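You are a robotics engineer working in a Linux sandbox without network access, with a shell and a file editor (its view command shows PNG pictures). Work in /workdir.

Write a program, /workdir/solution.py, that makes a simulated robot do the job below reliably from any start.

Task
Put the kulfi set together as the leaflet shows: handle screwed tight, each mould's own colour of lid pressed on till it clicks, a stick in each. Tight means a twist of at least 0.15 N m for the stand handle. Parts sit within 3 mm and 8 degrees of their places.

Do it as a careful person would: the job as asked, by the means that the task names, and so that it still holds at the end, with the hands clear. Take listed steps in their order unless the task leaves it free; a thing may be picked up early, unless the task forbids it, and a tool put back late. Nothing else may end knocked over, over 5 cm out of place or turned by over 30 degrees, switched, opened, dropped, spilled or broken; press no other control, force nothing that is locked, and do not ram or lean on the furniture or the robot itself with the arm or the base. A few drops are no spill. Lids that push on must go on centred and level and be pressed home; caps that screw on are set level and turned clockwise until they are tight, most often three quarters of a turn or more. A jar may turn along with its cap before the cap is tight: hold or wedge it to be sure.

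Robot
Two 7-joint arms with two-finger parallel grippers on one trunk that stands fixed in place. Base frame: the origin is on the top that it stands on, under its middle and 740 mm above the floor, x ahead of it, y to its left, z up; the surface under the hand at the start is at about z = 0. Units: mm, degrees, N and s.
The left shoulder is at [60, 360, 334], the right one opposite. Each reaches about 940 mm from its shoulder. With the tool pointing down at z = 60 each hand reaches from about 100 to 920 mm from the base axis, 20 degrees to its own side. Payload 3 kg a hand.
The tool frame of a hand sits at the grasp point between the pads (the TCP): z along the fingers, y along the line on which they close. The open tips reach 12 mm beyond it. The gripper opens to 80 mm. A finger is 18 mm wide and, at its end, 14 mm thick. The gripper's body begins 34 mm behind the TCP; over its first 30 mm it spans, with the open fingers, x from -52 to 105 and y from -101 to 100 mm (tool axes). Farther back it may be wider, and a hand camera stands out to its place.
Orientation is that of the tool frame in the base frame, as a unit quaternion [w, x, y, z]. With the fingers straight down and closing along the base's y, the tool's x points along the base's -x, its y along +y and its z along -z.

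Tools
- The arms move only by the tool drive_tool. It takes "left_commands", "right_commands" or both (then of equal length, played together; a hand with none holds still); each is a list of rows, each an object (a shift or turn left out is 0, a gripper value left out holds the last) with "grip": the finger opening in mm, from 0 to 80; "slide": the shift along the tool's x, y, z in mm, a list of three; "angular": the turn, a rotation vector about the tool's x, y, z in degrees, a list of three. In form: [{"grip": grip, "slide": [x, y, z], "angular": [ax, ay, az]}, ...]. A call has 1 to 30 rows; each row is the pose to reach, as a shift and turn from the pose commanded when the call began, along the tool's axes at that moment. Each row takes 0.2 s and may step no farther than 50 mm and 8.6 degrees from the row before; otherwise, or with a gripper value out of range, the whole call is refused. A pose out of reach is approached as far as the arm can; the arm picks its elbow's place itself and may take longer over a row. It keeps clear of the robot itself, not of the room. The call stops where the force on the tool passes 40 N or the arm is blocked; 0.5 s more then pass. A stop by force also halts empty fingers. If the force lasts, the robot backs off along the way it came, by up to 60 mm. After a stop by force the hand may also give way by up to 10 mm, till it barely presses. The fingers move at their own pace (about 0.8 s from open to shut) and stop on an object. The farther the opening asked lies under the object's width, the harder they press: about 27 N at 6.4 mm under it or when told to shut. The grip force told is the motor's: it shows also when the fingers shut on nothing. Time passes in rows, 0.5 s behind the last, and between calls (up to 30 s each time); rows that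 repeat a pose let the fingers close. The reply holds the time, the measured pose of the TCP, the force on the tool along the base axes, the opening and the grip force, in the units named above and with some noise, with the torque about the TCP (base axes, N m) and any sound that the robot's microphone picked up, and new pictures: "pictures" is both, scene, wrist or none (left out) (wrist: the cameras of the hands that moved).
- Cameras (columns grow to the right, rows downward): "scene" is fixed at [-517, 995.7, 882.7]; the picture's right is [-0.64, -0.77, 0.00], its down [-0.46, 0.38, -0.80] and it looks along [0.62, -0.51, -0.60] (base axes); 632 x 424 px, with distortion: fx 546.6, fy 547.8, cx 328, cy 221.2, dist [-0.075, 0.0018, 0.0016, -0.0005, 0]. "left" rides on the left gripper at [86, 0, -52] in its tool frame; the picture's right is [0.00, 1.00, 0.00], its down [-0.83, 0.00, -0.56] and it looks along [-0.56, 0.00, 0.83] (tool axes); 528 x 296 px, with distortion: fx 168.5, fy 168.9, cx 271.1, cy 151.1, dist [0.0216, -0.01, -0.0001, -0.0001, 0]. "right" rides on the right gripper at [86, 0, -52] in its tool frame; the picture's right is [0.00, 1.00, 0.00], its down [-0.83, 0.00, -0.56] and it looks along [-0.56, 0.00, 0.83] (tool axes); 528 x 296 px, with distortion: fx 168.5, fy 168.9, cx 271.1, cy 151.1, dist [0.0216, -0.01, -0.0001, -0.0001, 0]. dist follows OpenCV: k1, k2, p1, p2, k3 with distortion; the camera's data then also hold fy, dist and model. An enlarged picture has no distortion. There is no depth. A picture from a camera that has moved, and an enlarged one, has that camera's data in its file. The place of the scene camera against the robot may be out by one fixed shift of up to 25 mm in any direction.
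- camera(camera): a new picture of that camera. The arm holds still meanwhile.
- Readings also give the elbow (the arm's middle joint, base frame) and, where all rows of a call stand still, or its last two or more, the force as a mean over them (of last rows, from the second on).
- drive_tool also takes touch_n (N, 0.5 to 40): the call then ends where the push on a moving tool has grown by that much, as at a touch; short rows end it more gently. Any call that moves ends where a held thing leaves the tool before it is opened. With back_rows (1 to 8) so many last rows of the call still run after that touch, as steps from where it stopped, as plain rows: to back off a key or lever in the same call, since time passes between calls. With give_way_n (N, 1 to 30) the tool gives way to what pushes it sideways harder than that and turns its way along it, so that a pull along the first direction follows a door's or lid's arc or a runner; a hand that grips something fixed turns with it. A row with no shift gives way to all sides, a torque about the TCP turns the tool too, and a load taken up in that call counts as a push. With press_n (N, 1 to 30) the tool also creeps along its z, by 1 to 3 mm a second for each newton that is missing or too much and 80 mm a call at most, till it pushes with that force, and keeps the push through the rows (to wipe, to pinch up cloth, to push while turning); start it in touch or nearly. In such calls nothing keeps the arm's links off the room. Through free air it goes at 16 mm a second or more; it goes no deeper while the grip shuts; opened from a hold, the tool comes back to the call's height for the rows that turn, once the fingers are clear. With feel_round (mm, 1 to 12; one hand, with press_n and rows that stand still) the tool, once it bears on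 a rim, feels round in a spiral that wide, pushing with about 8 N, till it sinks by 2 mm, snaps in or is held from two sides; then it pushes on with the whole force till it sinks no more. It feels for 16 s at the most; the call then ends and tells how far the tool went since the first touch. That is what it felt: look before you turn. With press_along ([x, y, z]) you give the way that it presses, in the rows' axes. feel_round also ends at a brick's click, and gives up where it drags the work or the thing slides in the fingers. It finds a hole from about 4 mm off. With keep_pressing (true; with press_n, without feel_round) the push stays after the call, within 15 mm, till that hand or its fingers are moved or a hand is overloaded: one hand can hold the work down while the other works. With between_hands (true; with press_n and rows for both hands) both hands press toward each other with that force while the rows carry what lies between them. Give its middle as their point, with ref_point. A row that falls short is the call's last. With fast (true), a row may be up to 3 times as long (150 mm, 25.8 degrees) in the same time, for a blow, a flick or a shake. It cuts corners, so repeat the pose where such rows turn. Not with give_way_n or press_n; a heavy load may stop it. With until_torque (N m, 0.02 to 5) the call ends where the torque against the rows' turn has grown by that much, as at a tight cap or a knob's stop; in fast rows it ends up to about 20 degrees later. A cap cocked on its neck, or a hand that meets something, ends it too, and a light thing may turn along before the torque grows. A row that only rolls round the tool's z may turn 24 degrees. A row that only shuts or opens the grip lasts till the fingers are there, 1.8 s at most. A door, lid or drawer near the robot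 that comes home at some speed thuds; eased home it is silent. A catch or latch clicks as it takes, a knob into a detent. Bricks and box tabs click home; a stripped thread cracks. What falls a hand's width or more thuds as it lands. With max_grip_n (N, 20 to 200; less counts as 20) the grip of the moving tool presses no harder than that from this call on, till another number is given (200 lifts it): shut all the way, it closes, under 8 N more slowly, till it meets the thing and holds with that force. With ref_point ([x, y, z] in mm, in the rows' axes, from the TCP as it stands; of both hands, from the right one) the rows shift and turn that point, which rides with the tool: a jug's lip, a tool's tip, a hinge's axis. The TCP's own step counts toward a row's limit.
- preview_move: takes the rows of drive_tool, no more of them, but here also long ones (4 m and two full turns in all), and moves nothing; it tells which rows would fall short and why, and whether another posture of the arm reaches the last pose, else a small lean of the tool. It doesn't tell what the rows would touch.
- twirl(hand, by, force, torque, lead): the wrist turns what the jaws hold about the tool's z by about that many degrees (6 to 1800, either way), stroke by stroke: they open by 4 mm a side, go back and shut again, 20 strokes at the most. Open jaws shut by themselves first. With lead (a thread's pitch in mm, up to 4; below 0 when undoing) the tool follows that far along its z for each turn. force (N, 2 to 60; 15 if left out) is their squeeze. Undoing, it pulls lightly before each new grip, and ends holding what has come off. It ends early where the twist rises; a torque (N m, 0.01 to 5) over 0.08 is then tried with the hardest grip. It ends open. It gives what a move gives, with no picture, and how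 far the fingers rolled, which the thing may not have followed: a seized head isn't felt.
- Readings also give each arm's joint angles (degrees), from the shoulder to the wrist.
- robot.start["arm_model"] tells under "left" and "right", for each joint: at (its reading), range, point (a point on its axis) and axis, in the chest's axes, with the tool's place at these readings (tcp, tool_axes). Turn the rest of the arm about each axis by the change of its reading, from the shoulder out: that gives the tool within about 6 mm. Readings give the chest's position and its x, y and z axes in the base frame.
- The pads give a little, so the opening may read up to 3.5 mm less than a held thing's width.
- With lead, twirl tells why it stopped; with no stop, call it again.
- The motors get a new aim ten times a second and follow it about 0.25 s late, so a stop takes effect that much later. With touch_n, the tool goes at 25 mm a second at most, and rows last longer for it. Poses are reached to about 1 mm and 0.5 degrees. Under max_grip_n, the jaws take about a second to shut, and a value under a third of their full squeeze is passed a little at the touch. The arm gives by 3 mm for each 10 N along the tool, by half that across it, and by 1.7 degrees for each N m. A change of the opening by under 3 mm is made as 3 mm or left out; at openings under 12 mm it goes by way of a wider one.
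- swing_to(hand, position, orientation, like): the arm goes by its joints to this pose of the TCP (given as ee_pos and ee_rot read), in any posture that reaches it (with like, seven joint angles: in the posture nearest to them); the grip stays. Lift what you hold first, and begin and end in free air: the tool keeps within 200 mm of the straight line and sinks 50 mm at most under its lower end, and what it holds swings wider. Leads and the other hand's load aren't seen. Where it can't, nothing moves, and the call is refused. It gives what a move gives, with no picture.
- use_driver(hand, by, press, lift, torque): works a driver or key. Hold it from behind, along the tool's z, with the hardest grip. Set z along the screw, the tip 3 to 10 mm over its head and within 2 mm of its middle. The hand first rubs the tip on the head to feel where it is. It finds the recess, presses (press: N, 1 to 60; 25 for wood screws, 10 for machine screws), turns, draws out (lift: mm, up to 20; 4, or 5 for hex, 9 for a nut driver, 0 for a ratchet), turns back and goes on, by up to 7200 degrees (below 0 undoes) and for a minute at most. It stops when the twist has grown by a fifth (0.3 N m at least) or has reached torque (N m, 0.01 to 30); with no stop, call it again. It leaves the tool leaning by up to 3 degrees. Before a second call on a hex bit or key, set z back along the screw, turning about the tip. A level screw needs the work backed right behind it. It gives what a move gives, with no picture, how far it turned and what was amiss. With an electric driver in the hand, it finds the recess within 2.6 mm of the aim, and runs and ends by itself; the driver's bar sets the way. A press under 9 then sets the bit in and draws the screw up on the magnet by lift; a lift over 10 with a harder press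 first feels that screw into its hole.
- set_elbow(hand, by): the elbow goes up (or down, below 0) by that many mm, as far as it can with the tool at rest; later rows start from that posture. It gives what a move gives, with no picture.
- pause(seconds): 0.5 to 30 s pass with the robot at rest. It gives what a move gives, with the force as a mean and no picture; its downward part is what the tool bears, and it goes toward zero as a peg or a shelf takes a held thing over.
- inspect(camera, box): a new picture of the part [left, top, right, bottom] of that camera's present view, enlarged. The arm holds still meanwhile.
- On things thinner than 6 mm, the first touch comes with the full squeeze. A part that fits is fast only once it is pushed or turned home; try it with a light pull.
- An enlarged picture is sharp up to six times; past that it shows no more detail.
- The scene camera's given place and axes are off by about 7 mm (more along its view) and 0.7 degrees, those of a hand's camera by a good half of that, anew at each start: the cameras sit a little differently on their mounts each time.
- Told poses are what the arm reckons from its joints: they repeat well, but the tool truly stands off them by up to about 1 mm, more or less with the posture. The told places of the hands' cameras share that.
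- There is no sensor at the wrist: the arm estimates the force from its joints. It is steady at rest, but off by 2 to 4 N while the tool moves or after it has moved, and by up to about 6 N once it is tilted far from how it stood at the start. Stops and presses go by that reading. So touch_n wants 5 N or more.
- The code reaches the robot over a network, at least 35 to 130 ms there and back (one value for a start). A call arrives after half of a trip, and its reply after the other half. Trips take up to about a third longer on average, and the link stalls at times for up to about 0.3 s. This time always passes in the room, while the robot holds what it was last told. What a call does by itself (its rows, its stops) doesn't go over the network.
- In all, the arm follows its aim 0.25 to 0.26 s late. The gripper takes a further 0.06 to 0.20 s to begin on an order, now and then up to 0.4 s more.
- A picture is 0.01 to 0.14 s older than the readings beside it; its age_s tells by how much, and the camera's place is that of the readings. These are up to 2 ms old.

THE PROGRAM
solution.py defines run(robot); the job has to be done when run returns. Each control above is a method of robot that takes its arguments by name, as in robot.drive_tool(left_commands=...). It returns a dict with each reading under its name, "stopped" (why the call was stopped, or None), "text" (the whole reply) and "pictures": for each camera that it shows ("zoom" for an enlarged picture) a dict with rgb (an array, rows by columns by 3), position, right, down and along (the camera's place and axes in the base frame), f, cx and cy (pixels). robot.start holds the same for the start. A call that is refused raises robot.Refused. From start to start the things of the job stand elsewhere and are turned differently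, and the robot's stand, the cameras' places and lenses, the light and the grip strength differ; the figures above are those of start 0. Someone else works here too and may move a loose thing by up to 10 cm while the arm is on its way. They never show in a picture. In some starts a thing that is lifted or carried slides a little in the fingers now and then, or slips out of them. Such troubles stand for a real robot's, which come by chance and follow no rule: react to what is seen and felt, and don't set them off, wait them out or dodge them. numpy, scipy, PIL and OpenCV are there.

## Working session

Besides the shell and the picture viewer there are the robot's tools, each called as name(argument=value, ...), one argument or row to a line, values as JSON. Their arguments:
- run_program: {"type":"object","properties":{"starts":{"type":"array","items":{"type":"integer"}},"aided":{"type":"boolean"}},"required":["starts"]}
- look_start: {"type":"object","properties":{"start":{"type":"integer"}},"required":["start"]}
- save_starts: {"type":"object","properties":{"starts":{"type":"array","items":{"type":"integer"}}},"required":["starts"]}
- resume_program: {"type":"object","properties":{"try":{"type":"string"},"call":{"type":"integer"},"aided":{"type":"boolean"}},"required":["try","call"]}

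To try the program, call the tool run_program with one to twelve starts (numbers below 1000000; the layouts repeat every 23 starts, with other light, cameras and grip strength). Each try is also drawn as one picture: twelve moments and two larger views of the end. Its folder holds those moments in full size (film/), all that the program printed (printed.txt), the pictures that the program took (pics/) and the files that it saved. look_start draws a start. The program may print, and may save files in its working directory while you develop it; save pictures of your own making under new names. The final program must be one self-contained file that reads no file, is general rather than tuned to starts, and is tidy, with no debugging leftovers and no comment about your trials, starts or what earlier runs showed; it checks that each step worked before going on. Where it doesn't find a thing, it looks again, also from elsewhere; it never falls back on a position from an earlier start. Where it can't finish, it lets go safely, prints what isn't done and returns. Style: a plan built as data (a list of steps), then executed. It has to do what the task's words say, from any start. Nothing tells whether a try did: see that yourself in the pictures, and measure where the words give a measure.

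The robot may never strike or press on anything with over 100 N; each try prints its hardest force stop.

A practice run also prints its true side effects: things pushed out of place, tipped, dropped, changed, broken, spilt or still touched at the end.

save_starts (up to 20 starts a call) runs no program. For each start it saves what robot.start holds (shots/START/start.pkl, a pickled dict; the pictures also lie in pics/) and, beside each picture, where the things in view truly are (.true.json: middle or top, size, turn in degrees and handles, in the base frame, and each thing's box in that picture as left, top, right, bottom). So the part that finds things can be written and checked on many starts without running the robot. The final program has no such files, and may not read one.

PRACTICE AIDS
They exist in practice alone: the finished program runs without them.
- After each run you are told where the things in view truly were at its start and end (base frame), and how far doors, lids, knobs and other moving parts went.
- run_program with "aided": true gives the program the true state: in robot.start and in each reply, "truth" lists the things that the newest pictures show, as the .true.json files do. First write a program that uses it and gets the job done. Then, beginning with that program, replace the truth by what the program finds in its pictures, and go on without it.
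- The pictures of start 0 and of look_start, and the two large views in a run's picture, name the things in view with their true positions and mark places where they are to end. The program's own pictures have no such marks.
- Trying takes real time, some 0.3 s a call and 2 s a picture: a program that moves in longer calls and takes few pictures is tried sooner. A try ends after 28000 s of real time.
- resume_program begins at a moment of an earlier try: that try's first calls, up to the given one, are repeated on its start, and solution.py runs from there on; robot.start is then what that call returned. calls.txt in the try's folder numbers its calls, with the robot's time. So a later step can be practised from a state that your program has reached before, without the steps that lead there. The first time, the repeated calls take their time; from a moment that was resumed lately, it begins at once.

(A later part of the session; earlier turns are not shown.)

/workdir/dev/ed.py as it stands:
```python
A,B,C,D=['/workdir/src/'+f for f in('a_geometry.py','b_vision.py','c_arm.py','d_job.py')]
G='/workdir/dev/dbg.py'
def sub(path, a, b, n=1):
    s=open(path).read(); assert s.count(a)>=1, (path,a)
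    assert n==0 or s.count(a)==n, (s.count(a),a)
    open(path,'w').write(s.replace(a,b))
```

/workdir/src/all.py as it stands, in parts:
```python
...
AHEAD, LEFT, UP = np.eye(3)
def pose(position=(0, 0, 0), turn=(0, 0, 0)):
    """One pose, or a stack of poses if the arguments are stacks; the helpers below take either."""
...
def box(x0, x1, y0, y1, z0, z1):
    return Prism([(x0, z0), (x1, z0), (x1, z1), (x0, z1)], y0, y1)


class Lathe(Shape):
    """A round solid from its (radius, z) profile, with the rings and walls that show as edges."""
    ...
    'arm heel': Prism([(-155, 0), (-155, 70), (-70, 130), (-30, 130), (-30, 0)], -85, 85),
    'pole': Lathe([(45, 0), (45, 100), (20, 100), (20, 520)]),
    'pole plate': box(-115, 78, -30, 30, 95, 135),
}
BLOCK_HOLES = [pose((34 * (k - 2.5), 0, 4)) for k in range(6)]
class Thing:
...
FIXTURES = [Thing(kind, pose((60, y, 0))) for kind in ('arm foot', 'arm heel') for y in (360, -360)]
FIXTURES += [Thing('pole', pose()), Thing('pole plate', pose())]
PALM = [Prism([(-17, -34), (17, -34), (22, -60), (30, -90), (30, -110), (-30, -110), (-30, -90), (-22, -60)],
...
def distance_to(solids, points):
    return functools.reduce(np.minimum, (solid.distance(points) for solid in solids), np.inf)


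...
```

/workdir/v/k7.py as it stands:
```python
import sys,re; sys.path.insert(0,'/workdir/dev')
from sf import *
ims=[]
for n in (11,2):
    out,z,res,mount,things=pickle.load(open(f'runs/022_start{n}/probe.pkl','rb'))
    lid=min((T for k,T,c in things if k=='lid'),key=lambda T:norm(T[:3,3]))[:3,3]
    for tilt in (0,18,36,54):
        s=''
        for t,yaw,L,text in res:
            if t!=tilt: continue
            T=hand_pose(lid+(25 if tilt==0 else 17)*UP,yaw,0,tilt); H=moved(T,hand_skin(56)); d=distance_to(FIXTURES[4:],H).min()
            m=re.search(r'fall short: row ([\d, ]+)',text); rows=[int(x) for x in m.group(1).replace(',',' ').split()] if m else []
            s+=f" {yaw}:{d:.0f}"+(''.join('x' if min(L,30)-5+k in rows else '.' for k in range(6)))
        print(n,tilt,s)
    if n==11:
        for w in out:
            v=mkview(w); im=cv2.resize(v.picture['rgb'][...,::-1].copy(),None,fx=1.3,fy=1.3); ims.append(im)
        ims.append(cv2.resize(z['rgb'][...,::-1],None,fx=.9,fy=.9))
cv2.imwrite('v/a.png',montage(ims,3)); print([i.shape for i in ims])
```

View /workdir/v/a.png

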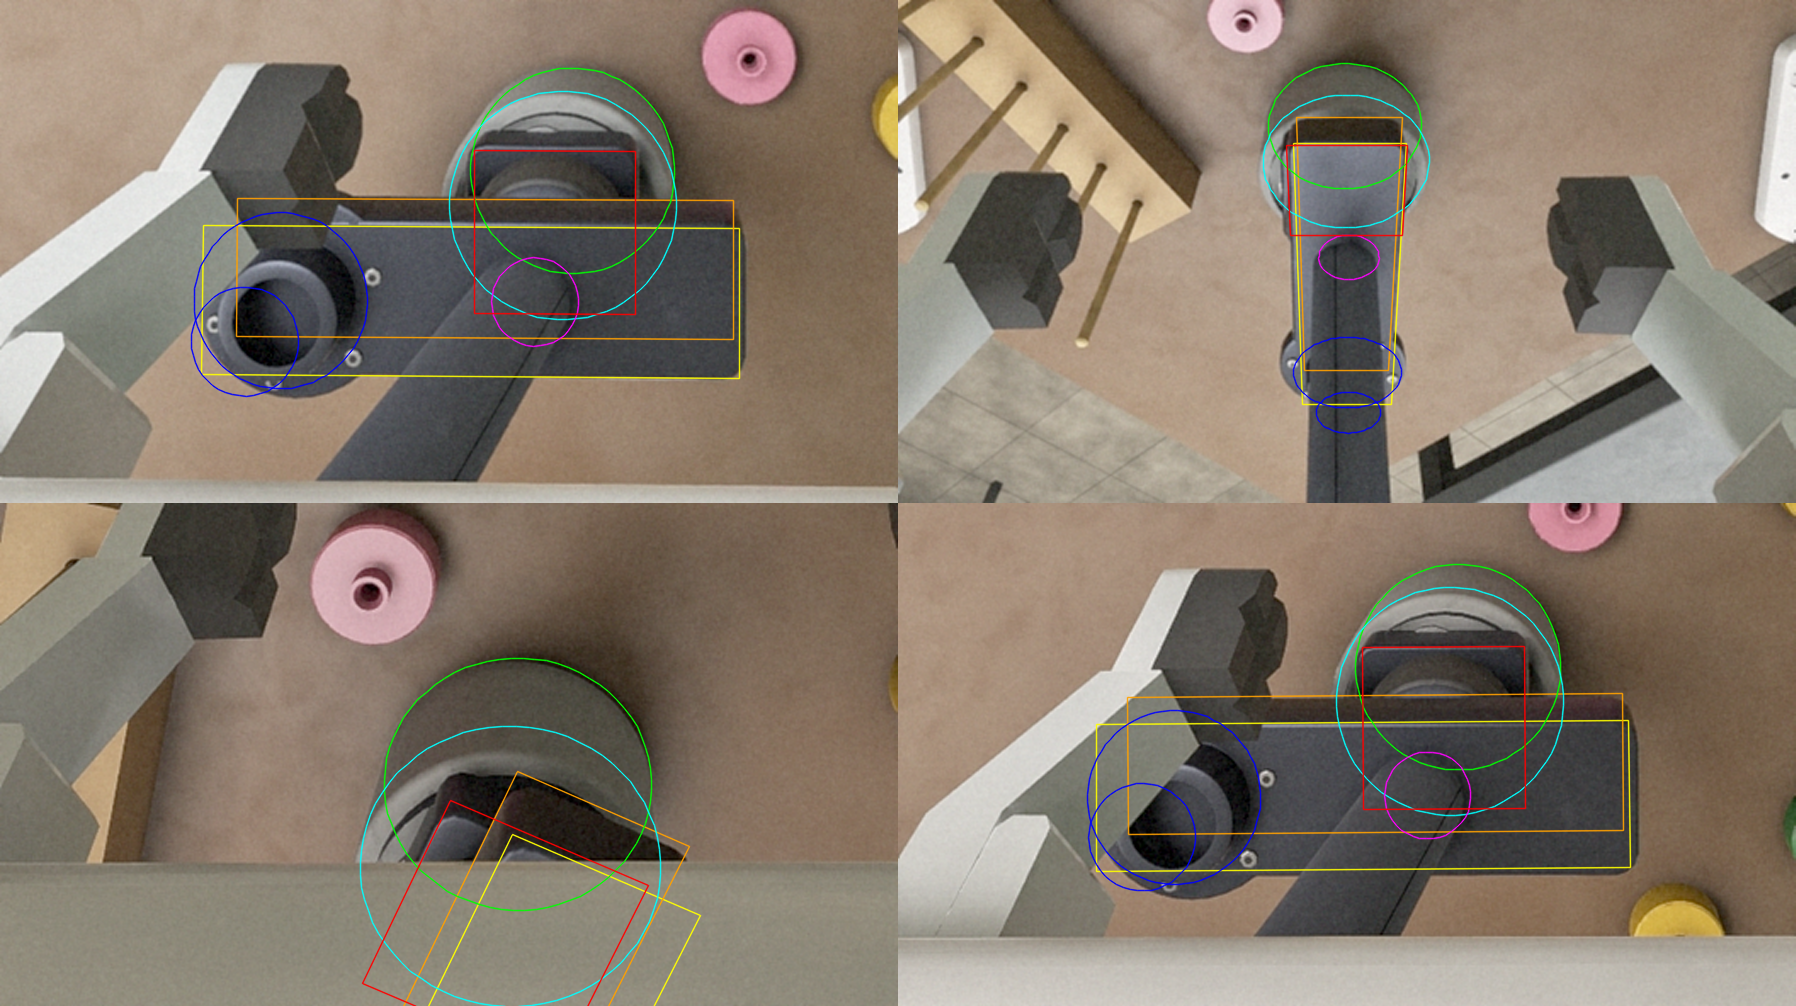

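```bash
cd /workdir && cat > /tmp/e.py <<'EOF'
import sys; sys.path.insert(0,'/workdir/dev')
from ed import *
sub(A, """    'pole': Lathe([(45, 0), (45, 100), (20, 100), (20, 520)]),
    'pole plate': box(-115, 78, -30, 30, 95, 135),
""", """    'pole': Lathe([(50, 0), (50, 42), (45, 58), (22, 60), (22, 84), (16, 104), (16, 700)]),
    'pole bar': box(-60, 71, -26, 26, 84, 104),
    'pole socket': box(-117, -50, -32, 32, 84, 122),
""")
sub(A, "FIXTURES += [Thing('pole', pose()), Thing('pole plate', pose())]", "FIXTURES += [Thing(kind, pose()) for kind in ('pole', 'pole bar', 'pole socket')]")
sub('/workdir/v/k7.py', "d=distance_to(FIXTURES[4:],H).min()", "d=min(distance_to(FIXTURES[4:],H+h*UP).min() for h in (0,30,60,90)); o=distance_to([Thing(k,T) for k,T,c in things if k in('block','stick')],H).min()")
sub('/workdir/v/k7.py', '{yaw}:{d:.0f}"', '{yaw}:{d:.0f}/{o:.0f}"')
EOF
python3 /tmp/e.py; dev/build; python3 v/k7.py; python3 dev/mock.py 11 | cut -c1-300;  python3 dev/mock.py 2 | cut -c1-300
```

```text
1594 src/all.py
11 0  120:-20/40..xxxx 135:-21/38..xxxx 150:-9/30....xx 165:-9/17...... 180:-9/17...... 195:-5/12...... 210:-9/13...... 225:-10/9...... 240:-10/11...... 255:-10/17...... 270:-5/15...... 285:-12/9...xxx 300:-20/8..xxxx 315:-21/9..xxxx 330:-10/15....xx 345:-10/17......
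11 18  120:-21/23xxxxxx 135:-25/21.xxxxx 150:-20/14..xxxx 165:-15/5...xxx 180:-10/1.....x 195:-15/1.....x 210:-13/2.....x 225:-14/2.....x 240:-14/8.....x 255:-10/14.....x 270:-17/32...xxx 285:-23/33.xxxxx 300:-25/35..xxxx 315:-15/34....xx 330:-10/36...... 345:-8/20...... 360:1/11......
11 36  120:-17/3xxxxxx 135:-29/2xxxxxx 150:-31/-2xxxxxx 165:-24/-3xxxxxx 180:-21/-7xxxxxx 195:-24/-7xxxxxx 210:-26/-7xxxxxx 225:-27/-0.xxxxx 240:-23/9.xxxxx 255:-21/21.xxxxx 270:-25/42.xxxxx 285:-32/61.xxxxx 300:-27/61..xxxx 315:-14/61....xx 330:-8/52...... 345:-4/29...... 360:-1/13......
11 54  120:-18/-6xxxxxx 135:-31/-7xxxxxx 150:-30/-7xxxxxx 165:-32/-12xxxxxx 180:-29/-15xxxxxx 195:-30/-16xxxxxx 210:-30/-11xxxxxx 225:-30/-1xxxxxx 240:-25/11xxxxxx 255:-30/28xxxxxx 270:-32/51xxxxxx 285:-31/69.xxxxx 300:-30/75...xxx 315:-13/73.....x 330:-6/61...... 345:-5/37...... 360:2/16......
2 0  120:-10/25.xxxxx 135:-21/19.xxxxx 150:-19/14.xxxxx 165:-14/5....xx 180:-9/-2.....x 195:-9/-1.....x 210:-8/-1.....x 225:0/-2.....x 240:-2/5.....x 255:-3/15.....x 270:-0/-2.....x 285:-3/-1.....x 300:-9/-2.xxxxx 315:-20/1.xxxxx 330:-19/2.xxxxx 345:-14/6....xx
2 18  120:-7/-2xxxxxx 135:-15/0xxxxxx 150:-24/-2xxxxxx 165:-24/-2.xxxxx 180:-18/-3..xxxx 195:-10/-3....xx 210:-15/-0...xxx 225:-17/2...xxx 240:-16/8....xx 255:-17/13....xx 270:-12/3.....x 285:-15/5.xxxxx 300:-21/8xxxxxx 315:-24/9.xxxxx 330:-21/15..xxxx 345:-10/11....xx 360:-8/7......
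2 36  120:-1/-10xxxxxx 135:-14/-8xxxxxx 150:-26/-5xxxxxx 165:-32/-7xxxxxx 180:-28/-7xxxxxx 195:-19/-7xxxxxx 210:-24/-7xxxxxx 225:-29/-4xxxxxx 240:-29/7xxxxxx 255:-28/22.xxxxx 270:-20/38xxxxxx 285:-24/40xxxxxx 300:-32/37xxxxxx 315:-29/32.xxxxx 330:-18/23....xx 345:-10/14.....x 360:-7/7......
2 54  120:5/-19xxxxxx 135:-14/-19xxxxxx 150:-30/-15xxxxxx 165:-31/-19xxxxxx 180:-31/-19xxxxxx 195:-31/-19xxxxxx 210:-27/-19xxxxxx 225:-31/-5xxxxxx 240:-30/10xxxxxx 255:-30/32xxxxxx 270:-30/44xxxxxx 285:-32/50xxxxxx 300:-31/40xxxxxx 315:-31/31..xxxx 330:-19/25....xx 345:-9/19...... 360:1/9......
[(385, 686, 3), (385, 686, 3), (385, 686, 3), (385, 686, 3), (385, 686, 3), (379, 569, 3)]
   set down pink lid [366. 108.  10.] 0 in press a pink lid on mould 1
   set down pink lid [168. -27.  10.] 0 in press a pink lid on mould 4
   set down yellow lid [213.  -9.  10.] 0 in press a yellow lid on mould 6
11 t=995 cpu=43 worst 5.1 at calibrate the camera rows 3081 stand [444. 330.   0.] {('start the handle on its stud', 'hand', 'handle'): 0.1}
   set down pink lid [456. 378.  10.] 0 in press a pink lid on mould 1
   set down pink lid [168. -36.  10.] 0 in press a pink lid on mould 4
   set down yellow lid [213.  -9.  10.] 0 in press a yellow lid on mould 6
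2 t=1006 cpu=43 worst 4.6 at calibrate the camera rows 3133 stand [414. 204.   0.] {('start the handle on its stud', 'hand', 'handle'): 0.1}
```

```bash
cd /workdir && dev/build 3
```

```text
1594 src/all.py
```

run_program(
  starts=[12,13,15,16,17,18,20,21,22,0,4,6],
  aided=true,
)

```text
start 12: the program ran to its end; ended at 52 s after 36 calls; force stops 0; side effects: none; picture: runs/023_start12/film.png
truly, at the start (base frame, mm): kulfi stand base middle [263.0, 397.0, 37.0], turned -83.0 degrees; mould holder middle [456.0, 383.0, 11.0], turned -89.0 degrees; bamboo stick middle [90.0, 109.0, 67.0], turned -70.0 degrees; kulfi mould middle [375.0, 524.0, 43.0], turned -110.0 degrees; bamboo stick middle [102.0, 77.0, 67.0], turned -70.0 degrees; kulfi mould middle [271.0, 638.0, 43.0], turned -119.0 degrees; bamboo stick middle [114.0, 45.0, 67.0], turned -70.0 degrees; kulfi mould middle [299.0, 542.0, 43.0], turned -76.0 degrees; bamboo stick middle [125.0, 13.0, 67.0], turned -70.0 degrees; kulfi mould middle [281.0, 719.0, 43.0], turned -107.0 degrees; bamboo stick middle [137.0, -19.0, 67.0], turned -70.0 degrees; kulfi mould middle [351.0, 615.0, 43.0], turned -52.0 degrees; bamboo stick middle [149.0, -50.0, 67.0], turned -70.0 degrees; mould lid middle [173.0, 202.0, 10.0], turned -64.0 degrees; mould lid middle [307.0, 247.0, 10.0], turned -79.0 degrees; mould lid middle [283.0, 173.0, 10.0], turned -63.0 degrees
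truly, at the end (base frame, mm): kulfi stand base middle [263.0, 397.0, 37.0], turned -83.0 degrees; mould holder middle [456.0, 383.0, 11.0], turned -89.0 degrees; kulfi mould middle [132.0, 589.0, 43.0], turned -111.0 degrees; bamboo stick middle [90.0, 109.0, 67.0], turned -70.0 degrees; kulfi mould middle [375.0, 524.0, 43.0], turned -110.0 degrees; bamboo stick middle [102.0, 77.0, 67.0], turned -70.0 degrees; kulfi mould middle [271.0, 638.0, 43.0], turned -119.0 degrees; bamboo stick middle [114.0, 45.0, 67.0], turned -70.0 degrees; kulfi mould middle [299.0, 542.0, 43.0], turned -76.0 degrees; bamboo stick middle [125.0, 13.0, 67.0], turned -70.0 degrees; kulfi mould middle [281.0, 719.0, 43.0], turned -107.0 degrees; bamboo stick middle [137.0, -19.0, 67.0], turned -70.0 degrees; kulfi mould middle [351.0, 615.0, 43.0], turned -52.0 degrees; bamboo stick middle [149.0, -50.0, 67.0], turned -70.0 degrees; stand handle middle [59.0, 594.0, 44.0], turned -68.0 degrees; mould lid middle [173.0, 202.0, 10.0], turned -64.0 degrees
The kulfi set is put together.

start 13: the program ran to its end; ended at 51 s after 37 calls; force stops 0; side effects: none; picture: runs/023_start13/film.png
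truly, at the start (base frame, mm): kulfi stand base middle [252.0, 170.0, 37.0], turned -70.0 degrees; mould holder middle [464.0, 162.0, 11.0], turned -88.0 degrees; kulfi mould middle [213.0, 307.0, 43.0], turned -86.0 degrees; bamboo stick middle [90.0, -75.0, 67.0], turned -65.0 degrees; kulfi mould middle [286.0, 375.0, 43.0], turned -111.0 degrees; bamboo stick middle [104.0, -106.0, 67.0], turned -65.0 degrees; kulfi mould middle [361.0, 353.0, 43.0], turned -127.0 degrees; bamboo stick middle [119.0, -137.0, 67.0], turned -65.0 degrees; kulfi mould middle [431.0, 454.0, 43.0], turned -105.0 degrees; bamboo stick middle [133.0, -168.0, 67.0], turned -65.0 degrees; bamboo stick middle [147.0, -199.0, 67.0], turned -65.0 degrees; kulfi mould middle [253.0, 453.0, 43.0], turned -91.0 degrees; bamboo stick middle [161.0, -230.0, 67.0], turned -65.0 degrees; mould lid middle [370.0, -12.0, 10.0], turned -86.0 degrees; mould lid middle [248.0, -4.0, 10.0], turned -85.0 degrees; mould lid middle [277.0, -68.0, 10.0], turned -89.0 degrees
truly, at the end (base frame, mm): kulfi stand base middle [252.0, 170.0, 37.0], turned -70.0 degrees; mould holder middle [464.0, 162.0, 11.0], turned -88.0 degrees; kulfi mould middle [213.0, 307.0, 43.0], turned -86.0 degrees; bamboo stick middle [90.0, -75.0, 67.0], turned -65.0 degrees; kulfi mould middle [286.0, 375.0, 43.0], turned -111.0 degrees; bamboo stick middle [104.0, -106.0, 67.0], turned -65.0 degrees; kulfi mould middle [361.0, 353.0, 43.0], turned -127.0 degrees; bamboo stick middle [119.0, -137.0, 67.0], turned -65.0 degrees; kulfi mould middle [431.0, 454.0, 43.0], turned -105.0 degrees; bamboo stick middle [133.0, -168.0, 67.0], turned -65.0 degrees; kulfi mould middle [139.0, 508.0, 43.0], turned -69.0 degrees;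 bamboo stick middle [147.0, -199.0, 67.0], turned -65.0 degrees; kulfi mould middle [253.0, 453.0, 43.0], turned -91.0 degrees; bamboo stick middle [161.0, -230.0, 67.0], turned -65.0 degrees; stand handle middle [188.0, 422.0, 44.0], turned -51.0 degrees; mould lid middle [370.0, -12.0, 10.0], turned -86.0 degrees
The kulfi set is put together.

start 15: the program ran to its end; ended at 50 s after 37 calls; force stops 0; side effects: none; picture: runs/023_start15/film.png
truly, at the start (base frame, mm): kulfi stand base middle [248.0, 185.0, 37.0], turned -104.0 degrees; mould holder middle [448.0, 136.0, 11.0], turned -83.0 degrees; kulfi mould middle [190.0, 423.0, 43.0], turned -124.0 degrees; kulfi mould middle [470.0, 361.0, 43.0], turned -66.0 degrees; kulfi mould middle [322.0, 441.0, 43.0], turned -57.0 degrees; kulfi mould middle [272.0, 511.0, 43.0], turned -59.0 degrees; kulfi mould middle [164.0, 579.0, 43.0], turned -81.0 degrees; bamboo stick middle [89.0, -199.0, 67.0], turned -107.0 degrees; kulfi mould middle [454.0, 538.0, 43.0], turned -111.0 degrees; bamboo stick middle [79.0, -231.0, 67.0], turned -107.0 degrees; stand handle middle [211.0, 489.0, 44.0], turned -103.0 degrees; mould lid middle [268.0, 11.0, 10.0], turned -87.0 degrees; mould lid middle [424.0, -19.0, 10.0], turned -104.0 degrees; mould lid middle [350.0, -9.0, 10.0], turned -84.0 degrees; mould lid middle [259.0, -73.0, 10.0], turned -73.0 degrees; mould lid middle [357.0, -95.0, 10.0], turned -106.0 degrees
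truly, at the end (base frame, mm): kulfi stand base middle [248.0, 185.0, 37.0], turned -104.0 degrees; mould holder middle [448.0, 136.0, 11.0], turned -83.0 degrees; kulfi mould middle [190.0, 423.0, 43.0], turned -124.0 degrees; bamboo stick middle [128.0, -68.0, 67.0], turned -107.0 degrees; bamboo stick middle [118.0, -101.0, 67.0], turned -107.0 degrees; kulfi mould middle [322.0, 441.0, 43.0], turned -57.0 degrees; bamboo stick middle [108.0, -133.0, 67.0], turned -107.0 degrees; kulfi mould middle [272.0, 511.0, 43.0], turned -59.0 degrees; bamboo stick middle [99.0, -166.0, 67.0], turned -107.0 degrees; kulfi mould middle [164.0, 579.0, 43.0], turned -81.0 degrees; bamboo stick middle [89.0, -199.0, 67.0], turned -107.0 degrees; bamboo stick middle [79.0, -231.0, 67.0], turned -107.0 degrees; stand handle middle [211.0, 489.0, 44.0], turned -103.0 degrees; mould lid middle [268.0, 11.0, 10.0], turned -87.0 degrees; mould lid middle [424.0, -19.0, 10.0], turned -104.0 degrees; mould lid middle [350.0, -9.0, 10.0], turned -84.0 degrees
The kulfi set is put together.

start 16: the program ran to its end; ended at 48 s after 36 calls; force stops 0; side effects: none; picture: runs/023_start16/film.png
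truly, at the start (base frame, mm): kulfi stand base middle [220.0, 337.0, 37.0], turned -102.0 degrees; mould holder middle [434.0, 390.0, 11.0], turned -95.0 degrees; kulfi mould middle [212.0, 563.0, 43.0], turned -60.0 degrees; bamboo stick middle [183.0, 87.0, 67.0], turned -101.0 degrees; kulfi mould middle [325.0, 558.0, 43.0], turned -87.0 degrees; bamboo stick middle [176.0, 53.0, 67.0], turned -101.0 degrees; kulfi mould middle [400.0, 575.0, 43.0], turned -87.0 degrees; bamboo stick middle [169.0, 20.0, 67.0], turned -101.0 degrees; kulfi mould middle [355.0, 670.0, 43.0], turned -111.0 degrees; bamboo stick middle [163.0, -14.0, 67.0], turned -101.0 degrees; kulfi mould middle [225.0, 758.0, 43.0], turned -104.0 degrees; bamboo stick middle [156.0, -47.0, 67.0], turned -101.0 degrees; kulfi mould middle [371.0, 741.0, 43.0], turned -119.0 degrees; bamboo stick middle [150.0, -80.0, 67.0], turned -101.0 degrees; stand handle middle [82.0, 556.0, 44.0], turned -118.0 degrees; mould lid middle [238.0, 176.0, 10.0], turned -91.0 degrees
truly, at the end (base frame, mm): kulfi stand base middle [220.0, 337.0, 37.0], turned -102.0 degrees; mould holder middle [434.0, 390.0, 11.0], turned -95.0 degrees; kulfi mould middle [212.0, 563.0, 43.0], turned -60.0 degrees; bamboo stick middle [183.0, 87.0, 67.0], turned -101.0 degrees; kulfi mould middle [325.0, 558.0, 43.0], turned -87.0 degrees; bamboo stick middle [176.0, 53.0, 67.0], turned -101.0 degrees; kulfi mould middle [400.0, 575.0, 43.0], turned -87.0 degrees; bamboo stick middle [169.0, 20.0, 67.0], turned -101.0 degrees; kulfi mould middle [355.0, 670.0, 43.0], turned -111.0 degrees; bamboo stick middle [163.0, -14.0, 67.0], turned -101.0 degrees; kulfi mould middle [225.0, 758.0, 43.0], turned -104.0 degrees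; bamboo stick middle [156.0, -47.0, 67.0], turned -101.0 degrees; kulfi mould middle [371.0, 741.0, 43.0], turned -119.0 degrees; bamboo stick middle [150.0, -80.0, 67.0], turned -101.0 degrees; stand handle middle [82.0, 556.0, 44.0], turned -118.0 degrees; mould lid middle [238.0, 176.0, 10.0], turned -91.0 degrees
The kulfi set is put together.

start 17: the program ran to its end; ended at 49 s after 36 calls; force stops 0; side effects: none; picture: runs/023_start17/film.png
truly, at the start (base frame, mm): kulfi stand base middle [253.0, 158.0, 37.0], turned -77.0 degrees; mould holder middle [454.0, 127.0, 11.0], turned -83.0 degrees; kulfi mould middle [292.0, 359.0, 43.0], turned -99.0 degrees; bamboo stick middle [191.0, -25.0, 67.0], turned -96.0 degrees; kulfi mould middle [409.0, 441.0, 43.0], turned -87.0 degrees; bamboo stick middle [187.0, -59.0, 67.0], turned -96.0 degrees; kulfi mould middle [253.0, 474.0, 43.0], turned -111.0 degrees; bamboo stick middle [184.0, -93.0, 67.0], turned -96.0 degrees; kulfi mould middle [332.0, 471.0, 43.0], turned -98.0 degrees; bamboo stick middle [180.0, -126.0, 67.0], turned -96.0 degrees; kulfi mould middle [406.0, 525.0, 43.0], turned -60.0 degrees; bamboo stick middle [176.0, -160.0, 67.0], turned -96.0 degrees; kulfi mould middle [403.0, 617.0, 43.0], turned -125.0 degrees; bamboo stick middle [173.0, -194.0, 67.0], turned -96.0 degrees; stand handle middle [184.0, 452.0, 44.0], turned -115.0 degrees; mould lid middle [277.0, -40.0, 10.0], turned -69.0 degrees
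truly, at the end (base frame, mm): kulfi stand base middle [253.0, 158.0, 37.0], turned -77.0 degrees; mould holder middle [454.0, 127.0, 11.0], turned -83.0 degrees; kulfi mould middle [292.0, 359.0, 43.0], turned -99.0 degrees; bamboo stick middle [191.0, -25.0, 67.0], turned -96.0 degrees; kulfi mould middle [409.0, 441.0, 43.0], turned -87.0 degrees; bamboo stick middle [187.0, -59.0, 67.0], turned -96.0 degrees; kulfi mould middle [253.0, 474.0, 43.0], turned -111.0 degrees; bamboo stick middle [184.0, -93.0, 67.0], turned -96.0 degrees; kulfi mould middle [332.0, 471.0, 43.0], turned -98.0 degrees; bamboo stick middle [180.0, -126.0, 67.0], turned -96.0 degrees; kulfi mould middle [406.0, 525.0, 43.0], turned -60.0 degrees; bamboo stick middle [176.0, -160.0, 67.0], turned -96.0 degrees; bamboo stick middle [173.0, -194.0, 67.0], turned -96.0 degrees; stand handle middle [184.0, 452.0, 44.0], turned -115.0 degrees; mould lid middle [277.0, -40.0, 10.0], turned -69.0 degrees; mould lid middle [369.0, -32.0, 10.0], turned -97.0 degrees
The kulfi set is put together.

start 18: the program ran to its end; ended at 49 s after 36 calls; force stops 0; side effects: none; picture: runs/023_start18/film.png
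truly, at the start (base frame, mm): kulfi stand base middle [259.0, 328.0, 37.0], turned -99.0 degrees; mould holder middle [471.0, 421.0, 11.0], turned -81.0 degrees; kulfi mould middle [278.0, 504.0, 43.0], turned -97.0 degrees; bamboo stick middle [135.0, 89.0, 67.0], turned -79.0 degrees; kulfi mould middle [388.0, 578.0, 43.0], turned -119.0 degrees; bamboo stick middle [141.0, 55.0, 67.0], turned -79.0 degrees; kulfi mould middle [176.0, 687.0, 43.0], turned -67.0 degrees; bamboo stick middle [148.0, 22.0, 67.0], turned -79.0 degrees; kulfi mould middle [255.0, 597.0, 43.0], turned -89.0 degrees; bamboo stick middle [154.0, -12.0, 67.0], turned -79.0 degrees; kulfi mould middle [139.0, 765.0, 43.0], turned -97.0 degrees; bamboo stick middle [160.0, -45.0, 67.0], turned -79.0 degrees; kulfi mould middle [327.0, 688.0, 43.0], turned -60.0 degrees; bamboo stick middle [167.0, -78.0, 67.0], turned -79.0 degrees; stand handle middle [188.0, 578.0, 44.0], turned -68.0 degrees; mould lid middle [271.0, 145.0, 10.0], turned -104.0 degrees
truly, at the end (base frame, mm): kulfi stand base middle [259.0, 328.0, 37.0], turned -99.0 degrees; mould holder middle [471.0, 421.0, 11.0], turned -81.0 degrees; kulfi mould middle [278.0, 504.0, 43.0], turned -97.0 degrees; bamboo stick middle [135.0, 89.0, 67.0], turned -79.0 degrees; kulfi mould middle [388.0, 578.0, 43.0], turned -119.0 degrees; bamboo stick middle [141.0, 55.0, 67.0], turned -79.0 degrees; kulfi mould middle [176.0, 687.0, 43.0], turned -67.0 degrees; bamboo stick middle [148.0, 22.0, 67.0], turned -79.0 degrees; kulfi mould middle [255.0, 597.0, 43.0], turned -89.0 degrees; bamboo stick middle [154.0, -12.0, 67.0], turned -79.0 degrees; kulfi mould middle [139.0, 765.0, 43.0], turned -97.0 degrees; bamboo stick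 middle [160.0, -45.0, 67.0], turned -79.0 degrees; kulfi mould middle [327.0, 688.0, 43.0], turned -60.0 degrees; bamboo stick middle [167.0, -78.0, 67.0], turned -79.0 degrees; stand handle middle [188.0, 578.0, 44.0], turned -68.0 degrees; mould lid middle [271.0, 145.0, 10.0], turned -104.0 degrees
The kulfi set is put together.

start 20: the program ran to its end; ended at 49 s after 36 calls; force stops 0; side effects: none; picture: runs/023_start20/film.png
truly, at the start (base frame, mm): kulfi stand base middle [253.0, 318.0, 37.0], turned -105.0 degrees; mould holder middle [461.0, 360.0, 11.0], turned -78.0 degrees; bamboo stick middle [193.0, 89.0, 67.0], turned -101.0 degrees; kulfi mould middle [324.0, 577.0, 43.0], turned -87.0 degrees; bamboo stick middle [186.0, 56.0, 67.0], turned -101.0 degrees; bamboo stick middle [179.0, 22.0, 67.0], turned -101.0 degrees; kulfi mould middle [336.0, 669.0, 43.0], turned -86.0 degrees; bamboo stick middle [173.0, -11.0, 67.0], turned -101.0 degrees; bamboo stick middle [166.0, -44.0, 67.0], turned -101.0 degrees; kulfi mould middle [477.0, 680.0, 43.0], turned -94.0 degrees; bamboo stick middle [159.0, -78.0, 67.0], turned -101.0 degrees; mould lid middle [264.0, 118.0, 10.0], turned -90.0 degrees; mould lid middle [355.0, 161.0, 10.0], turned -91.0 degrees; mould lid middle [268.0, 34.0, 10.0], turned -90.0 degrees; mould lid middle [268.0, -78.0, 10.0], turned -101.0 degrees; mould lid middle [451.0, 56.0, 10.0], turned -110.0 degrees
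truly, at the end (base frame, mm): kulfi stand base middle [253.0, 318.0, 37.0], turned -105.0 degrees; mould holder middle [461.0, 360.0, 11.0], turned -78.0 degrees; kulfi mould middle [165.0, 530.0, 43.0], turned -60.0 degrees; bamboo stick middle [193.0, 89.0, 67.0], turned -101.0 degrees; kulfi mould middle [324.0, 577.0, 43.0], turned -87.0 degrees; bamboo stick middle [186.0, 56.0, 67.0], turned -101.0 degrees; kulfi mould middle [254.0, 620.0, 43.0], turned -82.0 degrees; bamboo stick middle [179.0, 22.0, 67.0], turned -101.0 degrees; kulfi mould middle [336.0, 669.0, 43.0], turned -86.0 degrees; bamboo stick middle [173.0, -11.0, 67.0], turned -101.0 degrees; kulfi mould middle [167.0, 780.0, 43.0], turned -64.0 degrees; bamboo stick middle [166.0, -44.0, 67.0], turned -101.0 degrees; kulfi mould middle [477.0, 680.0, 43.0], turned -94.0 degrees; bamboo stick middle [159.0, -78.0, 67.0], turned -101.0 degrees; stand handle middle [152.0, 653.0, 44.0], turned -88.0 degrees; mould lid middle [264.0, 118.0, 10.0], turned -90.0 degrees
The kulfi set is put together.

start 21: the program ran to its end; ended at 49 s after 36 calls; force stops 0; side effects: none; picture: runs/023_start21/film.png
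truly, at the start (base frame, mm): kulfi stand base middle [262.0, 204.0, 37.0], turned -89.0 degrees; mould holder middle [460.0, 270.0, 11.0], turned -83.0 degrees; kulfi mould middle [325.0, 430.0, 43.0], turned -103.0 degrees; bamboo stick middle [116.0, 8.0, 67.0], turned -94.0 degrees; kulfi mould middle [392.0, 413.0, 43.0], turned -92.0 degrees; bamboo stick middle [113.0, -26.0, 67.0], turned -94.0 degrees; kulfi mould middle [296.0, 498.0, 43.0], turned -102.0 degrees; bamboo stick middle [111.0, -60.0, 67.0], turned -94.0 degrees; kulfi mould middle [307.0, 564.0, 43.0], turned -93.0 degrees; bamboo stick middle [109.0, -94.0, 67.0], turned -94.0 degrees; bamboo stick middle [107.0, -128.0, 67.0], turned -94.0 degrees; kulfi mould middle [409.0, 610.0, 43.0], turned -77.0 degrees; bamboo stick middle [105.0, -162.0, 67.0], turned -94.0 degrees; mould lid middle [222.0, 16.0, 10.0], turned -80.0 degrees; mould lid middle [436.0, 116.0, 10.0], turned -105.0 degrees; mould lid middle [297.0, 70.0, 10.0], turned -125.0 degrees
truly, at the end (base frame, mm): kulfi stand base middle [262.0, 204.0, 37.0], turned -89.0 degrees; mould holder middle [460.0, 270.0, 11.0], turned -83.0 degrees; kulfi mould middle [325.0, 430.0, 43.0], turned -103.0 degrees; bamboo stick middle [116.0, 8.0, 67.0], turned -94.0 degrees; kulfi mould middle [392.0, 413.0, 43.0], turned -92.0 degrees; bamboo stick middle [113.0, -26.0, 67.0], turned -94.0 degrees; kulfi mould middle [296.0, 498.0, 43.0], turned -102.0 degrees; bamboo stick middle [111.0, -60.0, 67.0], turned -94.0 degrees; kulfi mould middle [307.0, 564.0, 43.0], turned -93.0 degrees; bamboo stick middle [109.0, -94.0, 67.0], turned -94.0 degrees; kulfi mould middle [141.0, 622.0, 43.0], turned -99.0 degrees; bamboo stick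 middle [107.0, -128.0, 67.0], turned -94.0 degrees; kulfi mould middle [409.0, 610.0, 43.0], turned -77.0 degrees; bamboo stick middle [105.0, -162.0, 67.0], turned -94.0 degrees; stand handle middle [136.0, 490.0, 44.0], turned -72.0 degrees; mould lid middle [222.0, 16.0, 10.0], turned -80.0 degrees
The kulfi set is put together.

start 22: the program ran to its end; ended at 53 s after 38 calls; force stops 0; side effects: none; picture: runs/023_start22/film.png
truly, at the start (base frame, mm): kulfi stand base middle [246.0, 252.0, 37.0], turned -72.0 degrees; mould holder middle [446.0, 260.0, 11.0], turned -88.0 degrees; kulfi mould middle [180.0, 495.0, 43.0], turned -96.0 degrees; bamboo stick middle [179.0, 76.0, 67.0], turned -99.0 degrees; kulfi mould middle [433.0, 441.0, 43.0], turned -121.0 degrees; bamboo stick middle [173.0, 42.0, 67.0], turned -99.0 degrees; kulfi mould middle [247.0, 486.0, 43.0], turned -118.0 degrees; bamboo stick middle [168.0, 8.0, 67.0], turned -99.0 degrees; kulfi mould middle [239.0, 573.0, 43.0], turned -121.0 degrees; bamboo stick middle [163.0, -25.0, 67.0], turned -99.0 degrees; kulfi mould middle [332.0, 545.0, 43.0], turned -127.0 degrees; bamboo stick middle [158.0, -59.0, 67.0], turned -99.0 degrees; kulfi mould middle [341.0, 611.0, 43.0], turned -73.0 degrees; bamboo stick middle [152.0, -92.0, 67.0], turned -99.0 degrees; mould lid middle [325.0, 87.0, 10.0], turned -103.0 degrees; mould lid middle [414.0, 46.0, 10.0], turned -90.0 degrees
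truly, at the end (base frame, mm): kulfi stand base middle [246.0, 252.0, 37.0], turned -72.0 degrees; mould holder middle [446.0, 260.0, 11.0], turned -88.0 degrees; kulfi mould middle [180.0, 495.0, 43.0], turned -96.0 degrees; bamboo stick middle [179.0, 76.0, 67.0], turned -99.0 degrees; kulfi mould middle [433.0, 441.0, 43.0], turned -121.0 degrees; bamboo stick middle [173.0, 42.0, 67.0], turned -99.0 degrees; kulfi mould middle [247.0, 486.0, 43.0], turned -118.0 degrees; bamboo stick middle [168.0, 8.0, 67.0], turned -99.0 degrees; kulfi mould middle [239.0, 573.0, 43.0], turned -121.0 degrees; bamboo stick middle [163.0, -25.0, 67.0], turned -99.0 degrees; kulfi mould middle [332.0, 545.0, 43.0], turned -127.0 degrees; bamboo stick middle [158.0, -59.0, 67.0], turned -99.0 degrees; kulfi mould middle [341.0, 611.0, 43.0], turned -73.0 degrees; bamboo stick middle [152.0, -92.0, 67.0], turned -99.0 degrees; stand handle middle [156.0, 582.0, 44.0], turned -117.0 degrees; mould lid middle [325.0, 87.0, 10.0], turned -103.0 degrees
The kulfi set is put together.

start 0: the program ran to its end; ended at 52 s after 37 calls; force stops 0; side effects: none; picture: runs/023_start0/film.png
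truly, at the start (base frame, mm): kulfi stand base middle [261.0, 387.0, 37.0], turned -85.0 degrees; mould holder middle [452.0, 387.0, 11.0], turned -84.0 degrees; kulfi mould middle [273.0, 545.0, 43.0], turned -53.0 degrees; kulfi mould middle [390.0, 527.0, 43.0], turned -71.0 degrees; bamboo stick middle [106.0, 197.0, 67.0], turned -103.0 degrees; kulfi mould middle [240.0, 625.0, 43.0], turned -78.0 degrees; bamboo stick middle [98.0, 164.0, 67.0], turned -103.0 degrees; kulfi mould middle [382.0, 637.0, 43.0], turned -92.0 degrees; bamboo stick middle [90.0, 131.0, 67.0], turned -103.0 degrees; kulfi mould middle [157.0, 648.0, 43.0], turned -58.0 degrees; bamboo stick middle [82.0, 98.0, 67.0], turned -103.0 degrees; kulfi mould middle [321.0, 645.0, 43.0], turned -121.0 degrees; bamboo stick middle [75.0, 65.0, 67.0], turned -103.0 degrees; stand handle middle [171.0, 535.0, 44.0], turned -50.0 degrees; mould lid middle [359.0, 243.0, 10.0], turned -52.0 degrees; mould lid middle [429.0, 169.0, 10.0], turned -102.0 degrees
truly, at the end (base frame, mm): kulfi stand base middle [261.0, 387.0, 37.0], turned -85.0 degrees; mould holder middle [452.0, 387.0, 11.0], turned -84.0 degrees; kulfi mould middle [273.0, 545.0, 43.0], turned -53.0 degrees; bamboo stick middle [114.0, 230.0, 67.0], turned -103.0 degrees; kulfi mould middle [390.0, 527.0, 43.0], turned -71.0 degrees; bamboo stick middle [106.0, 197.0, 67.0], turned -103.0 degrees; kulfi mould middle [240.0, 625.0, 43.0], turned -78.0 degrees; bamboo stick middle [98.0, 164.0, 67.0], turned -103.0 degrees; kulfi mould middle [382.0, 637.0, 43.0], turned -92.0 degrees; bamboo stick middle [90.0, 131.0, 67.0], turned -103.0 degrees; kulfi mould middle [157.0, 648.0, 43.0], turned -58.0 degrees; bamboo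 stick middle [82.0, 98.0, 67.0], turned -103.0 degrees; kulfi mould middle [321.0, 645.0, 43.0], turned -121.0 degrees; bamboo stick middle [75.0, 65.0, 67.0], turned -103.0 degrees; stand handle middle [171.0, 535.0, 44.0], turned -50.0 degrees; mould lid middle [359.0, 243.0, 10.0], turned -52.0 degrees
The kulfi set is put together.

start 4: the program ran to its end; ended at 55 s after 37 calls; force stops 0; side effects: none; picture: runs/023_start4/film.png
truly, at the start (base frame, mm): kulfi stand base middle [238.0, 339.0, 37.0], turned -108.0 degrees; mould holder middle [438.0, 338.0, 11.0], turned -85.0 degrees; kulfi mould middle [179.0, 505.0, 43.0], turned -80.0 degrees; bamboo stick middle [198.0, 131.0, 67.0], turned -110.0 degrees; kulfi mould middle [342.0, 595.0, 43.0], turned -66.0 degrees; bamboo stick middle [187.0, 99.0, 67.0], turned -110.0 degrees; kulfi mould middle [243.0, 527.0, 43.0], turned -61.0 degrees; bamboo stick middle [175.0, 67.0, 67.0], turned -110.0 degrees; kulfi mould middle [241.0, 647.0, 43.0], turned -62.0 degrees; bamboo stick middle [164.0, 35.0, 67.0], turned -110.0 degrees; kulfi mould middle [138.0, 685.0, 43.0], turned -102.0 degrees; bamboo stick middle [152.0, 3.0, 67.0], turned -110.0 degrees; kulfi mould middle [350.0, 747.0, 43.0], turned -68.0 degrees; bamboo stick middle [141.0, -29.0, 67.0], turned -110.0 degrees; stand handle middle [98.0, 567.0, 44.0], turned -83.0 degrees; mould lid middle [303.0, 188.0, 10.0], turned -102.0 degrees
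truly, at the end (base frame, mm): kulfi stand base middle [238.0, 339.0, 37.0], turned -108.0 degrees; mould holder middle [438.0, 338.0, 11.0], turned -85.0 degrees; kulfi mould middle [179.0, 505.0, 43.0], turned -80.0 degrees; bamboo stick middle [198.0, 131.0, 67.0], turned -110.0 degrees; kulfi mould middle [342.0, 595.0, 43.0], turned -66.0 degrees; bamboo stick middle [187.0, 99.0, 67.0], turned -110.0 degrees; kulfi mould middle [243.0, 527.0, 43.0], turned -61.0 degrees; bamboo stick middle [175.0, 67.0, 67.0], turned -110.0 degrees; kulfi mould middle [241.0, 647.0, 43.0], turned -62.0 degrees; bamboo stick middle [164.0, 35.0, 67.0], turned -110.0 degrees; kulfi mould middle [138.0, 685.0, 43.0], turned -102.0 degrees; bamboo stick middle [152.0, 3.0, 67.0], turned -110.0 degrees; kulfi mould middle [350.0, 747.0, 43.0], turned -68.0 degrees; bamboo stick middle [141.0, -29.0, 67.0], turned -110.0 degrees; stand handle middle [98.0, 567.0, 44.0], turned -83.0 degrees; mould lid middle [303.0, 188.0, 10.0], turned -102.0 degrees
The kulfi set is put together.

start 6: the program ran to its end; ended at 49 s after 36 calls; force stops 0; side effects: none; picture: runs/023_start6/film.png
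truly, at the start (base frame, mm): kulfi stand base middle [233.0, 279.0, 37.0], turned -98.0 degrees; mould holder middle [459.0, 285.0, 11.0], turned -89.0 degrees; kulfi mould middle [250.0, 472.0, 43.0], turned -101.0 degrees; bamboo stick middle [153.0, -25.0, 67.0], turned -101.0 degrees; kulfi mould middle [344.0, 432.0, 43.0], turned -61.0 degrees; bamboo stick middle [146.0, -59.0, 67.0], turned -101.0 degrees; bamboo stick middle [140.0, -92.0, 67.0], turned -101.0 degrees; kulfi mould middle [269.0, 557.0, 43.0], turned -111.0 degrees; bamboo stick middle [133.0, -125.0, 67.0], turned -101.0 degrees; kulfi mould middle [371.0, 555.0, 43.0], turned -100.0 degrees; bamboo stick middle [126.0, -158.0, 67.0], turned -101.0 degrees; kulfi mould middle [318.0, 692.0, 43.0], turned -110.0 degrees; bamboo stick middle [119.0, -192.0, 67.0], turned -101.0 degrees; mould lid middle [138.0, 105.0, 10.0], turned -119.0 degrees; mould lid middle [327.0, 50.0, 10.0], turned -67.0 degrees; mould lid middle [233.0, -60.0, 10.0], turned -70.0 degrees
truly, at the end (base frame, mm): kulfi stand base middle [233.0, 279.0, 37.0], turned -98.0 degrees; mould holder middle [459.0, 285.0, 11.0], turned -89.0 degrees; kulfi mould middle [250.0, 472.0, 43.0], turned -101.0 degrees; bamboo stick middle [153.0, -25.0, 67.0], turned -101.0 degrees; kulfi mould middle [344.0, 432.0, 43.0], turned -61.0 degrees; bamboo stick middle [146.0, -59.0, 67.0], turned -101.0 degrees; kulfi mould middle [153.0, 547.0, 43.0], turned -58.0 degrees; bamboo stick middle [140.0, -92.0, 67.0], turned -101.0 degrees; kulfi mould middle [269.0, 557.0, 43.0], turned -111.0 degrees; bamboo stick middle [133.0, -125.0, 67.0], turned -101.0 degrees; kulfi mould middle [371.0, 555.0, 43.0], turned -100.0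 degrees; bamboo stick middle [126.0, -158.0, 67.0], turned -101.0 degrees; kulfi mould middle [318.0, 692.0, 43.0], turned -110.0 degrees; bamboo stick middle [119.0, -192.0, 67.0], turned -101.0 degrees; stand handle middle [165.0, 613.0, 44.0], turned -124.0 degrees; mould lid middle [138.0, 105.0, 10.0], turned -119.0 degrees
The kulfi set is put together.
```

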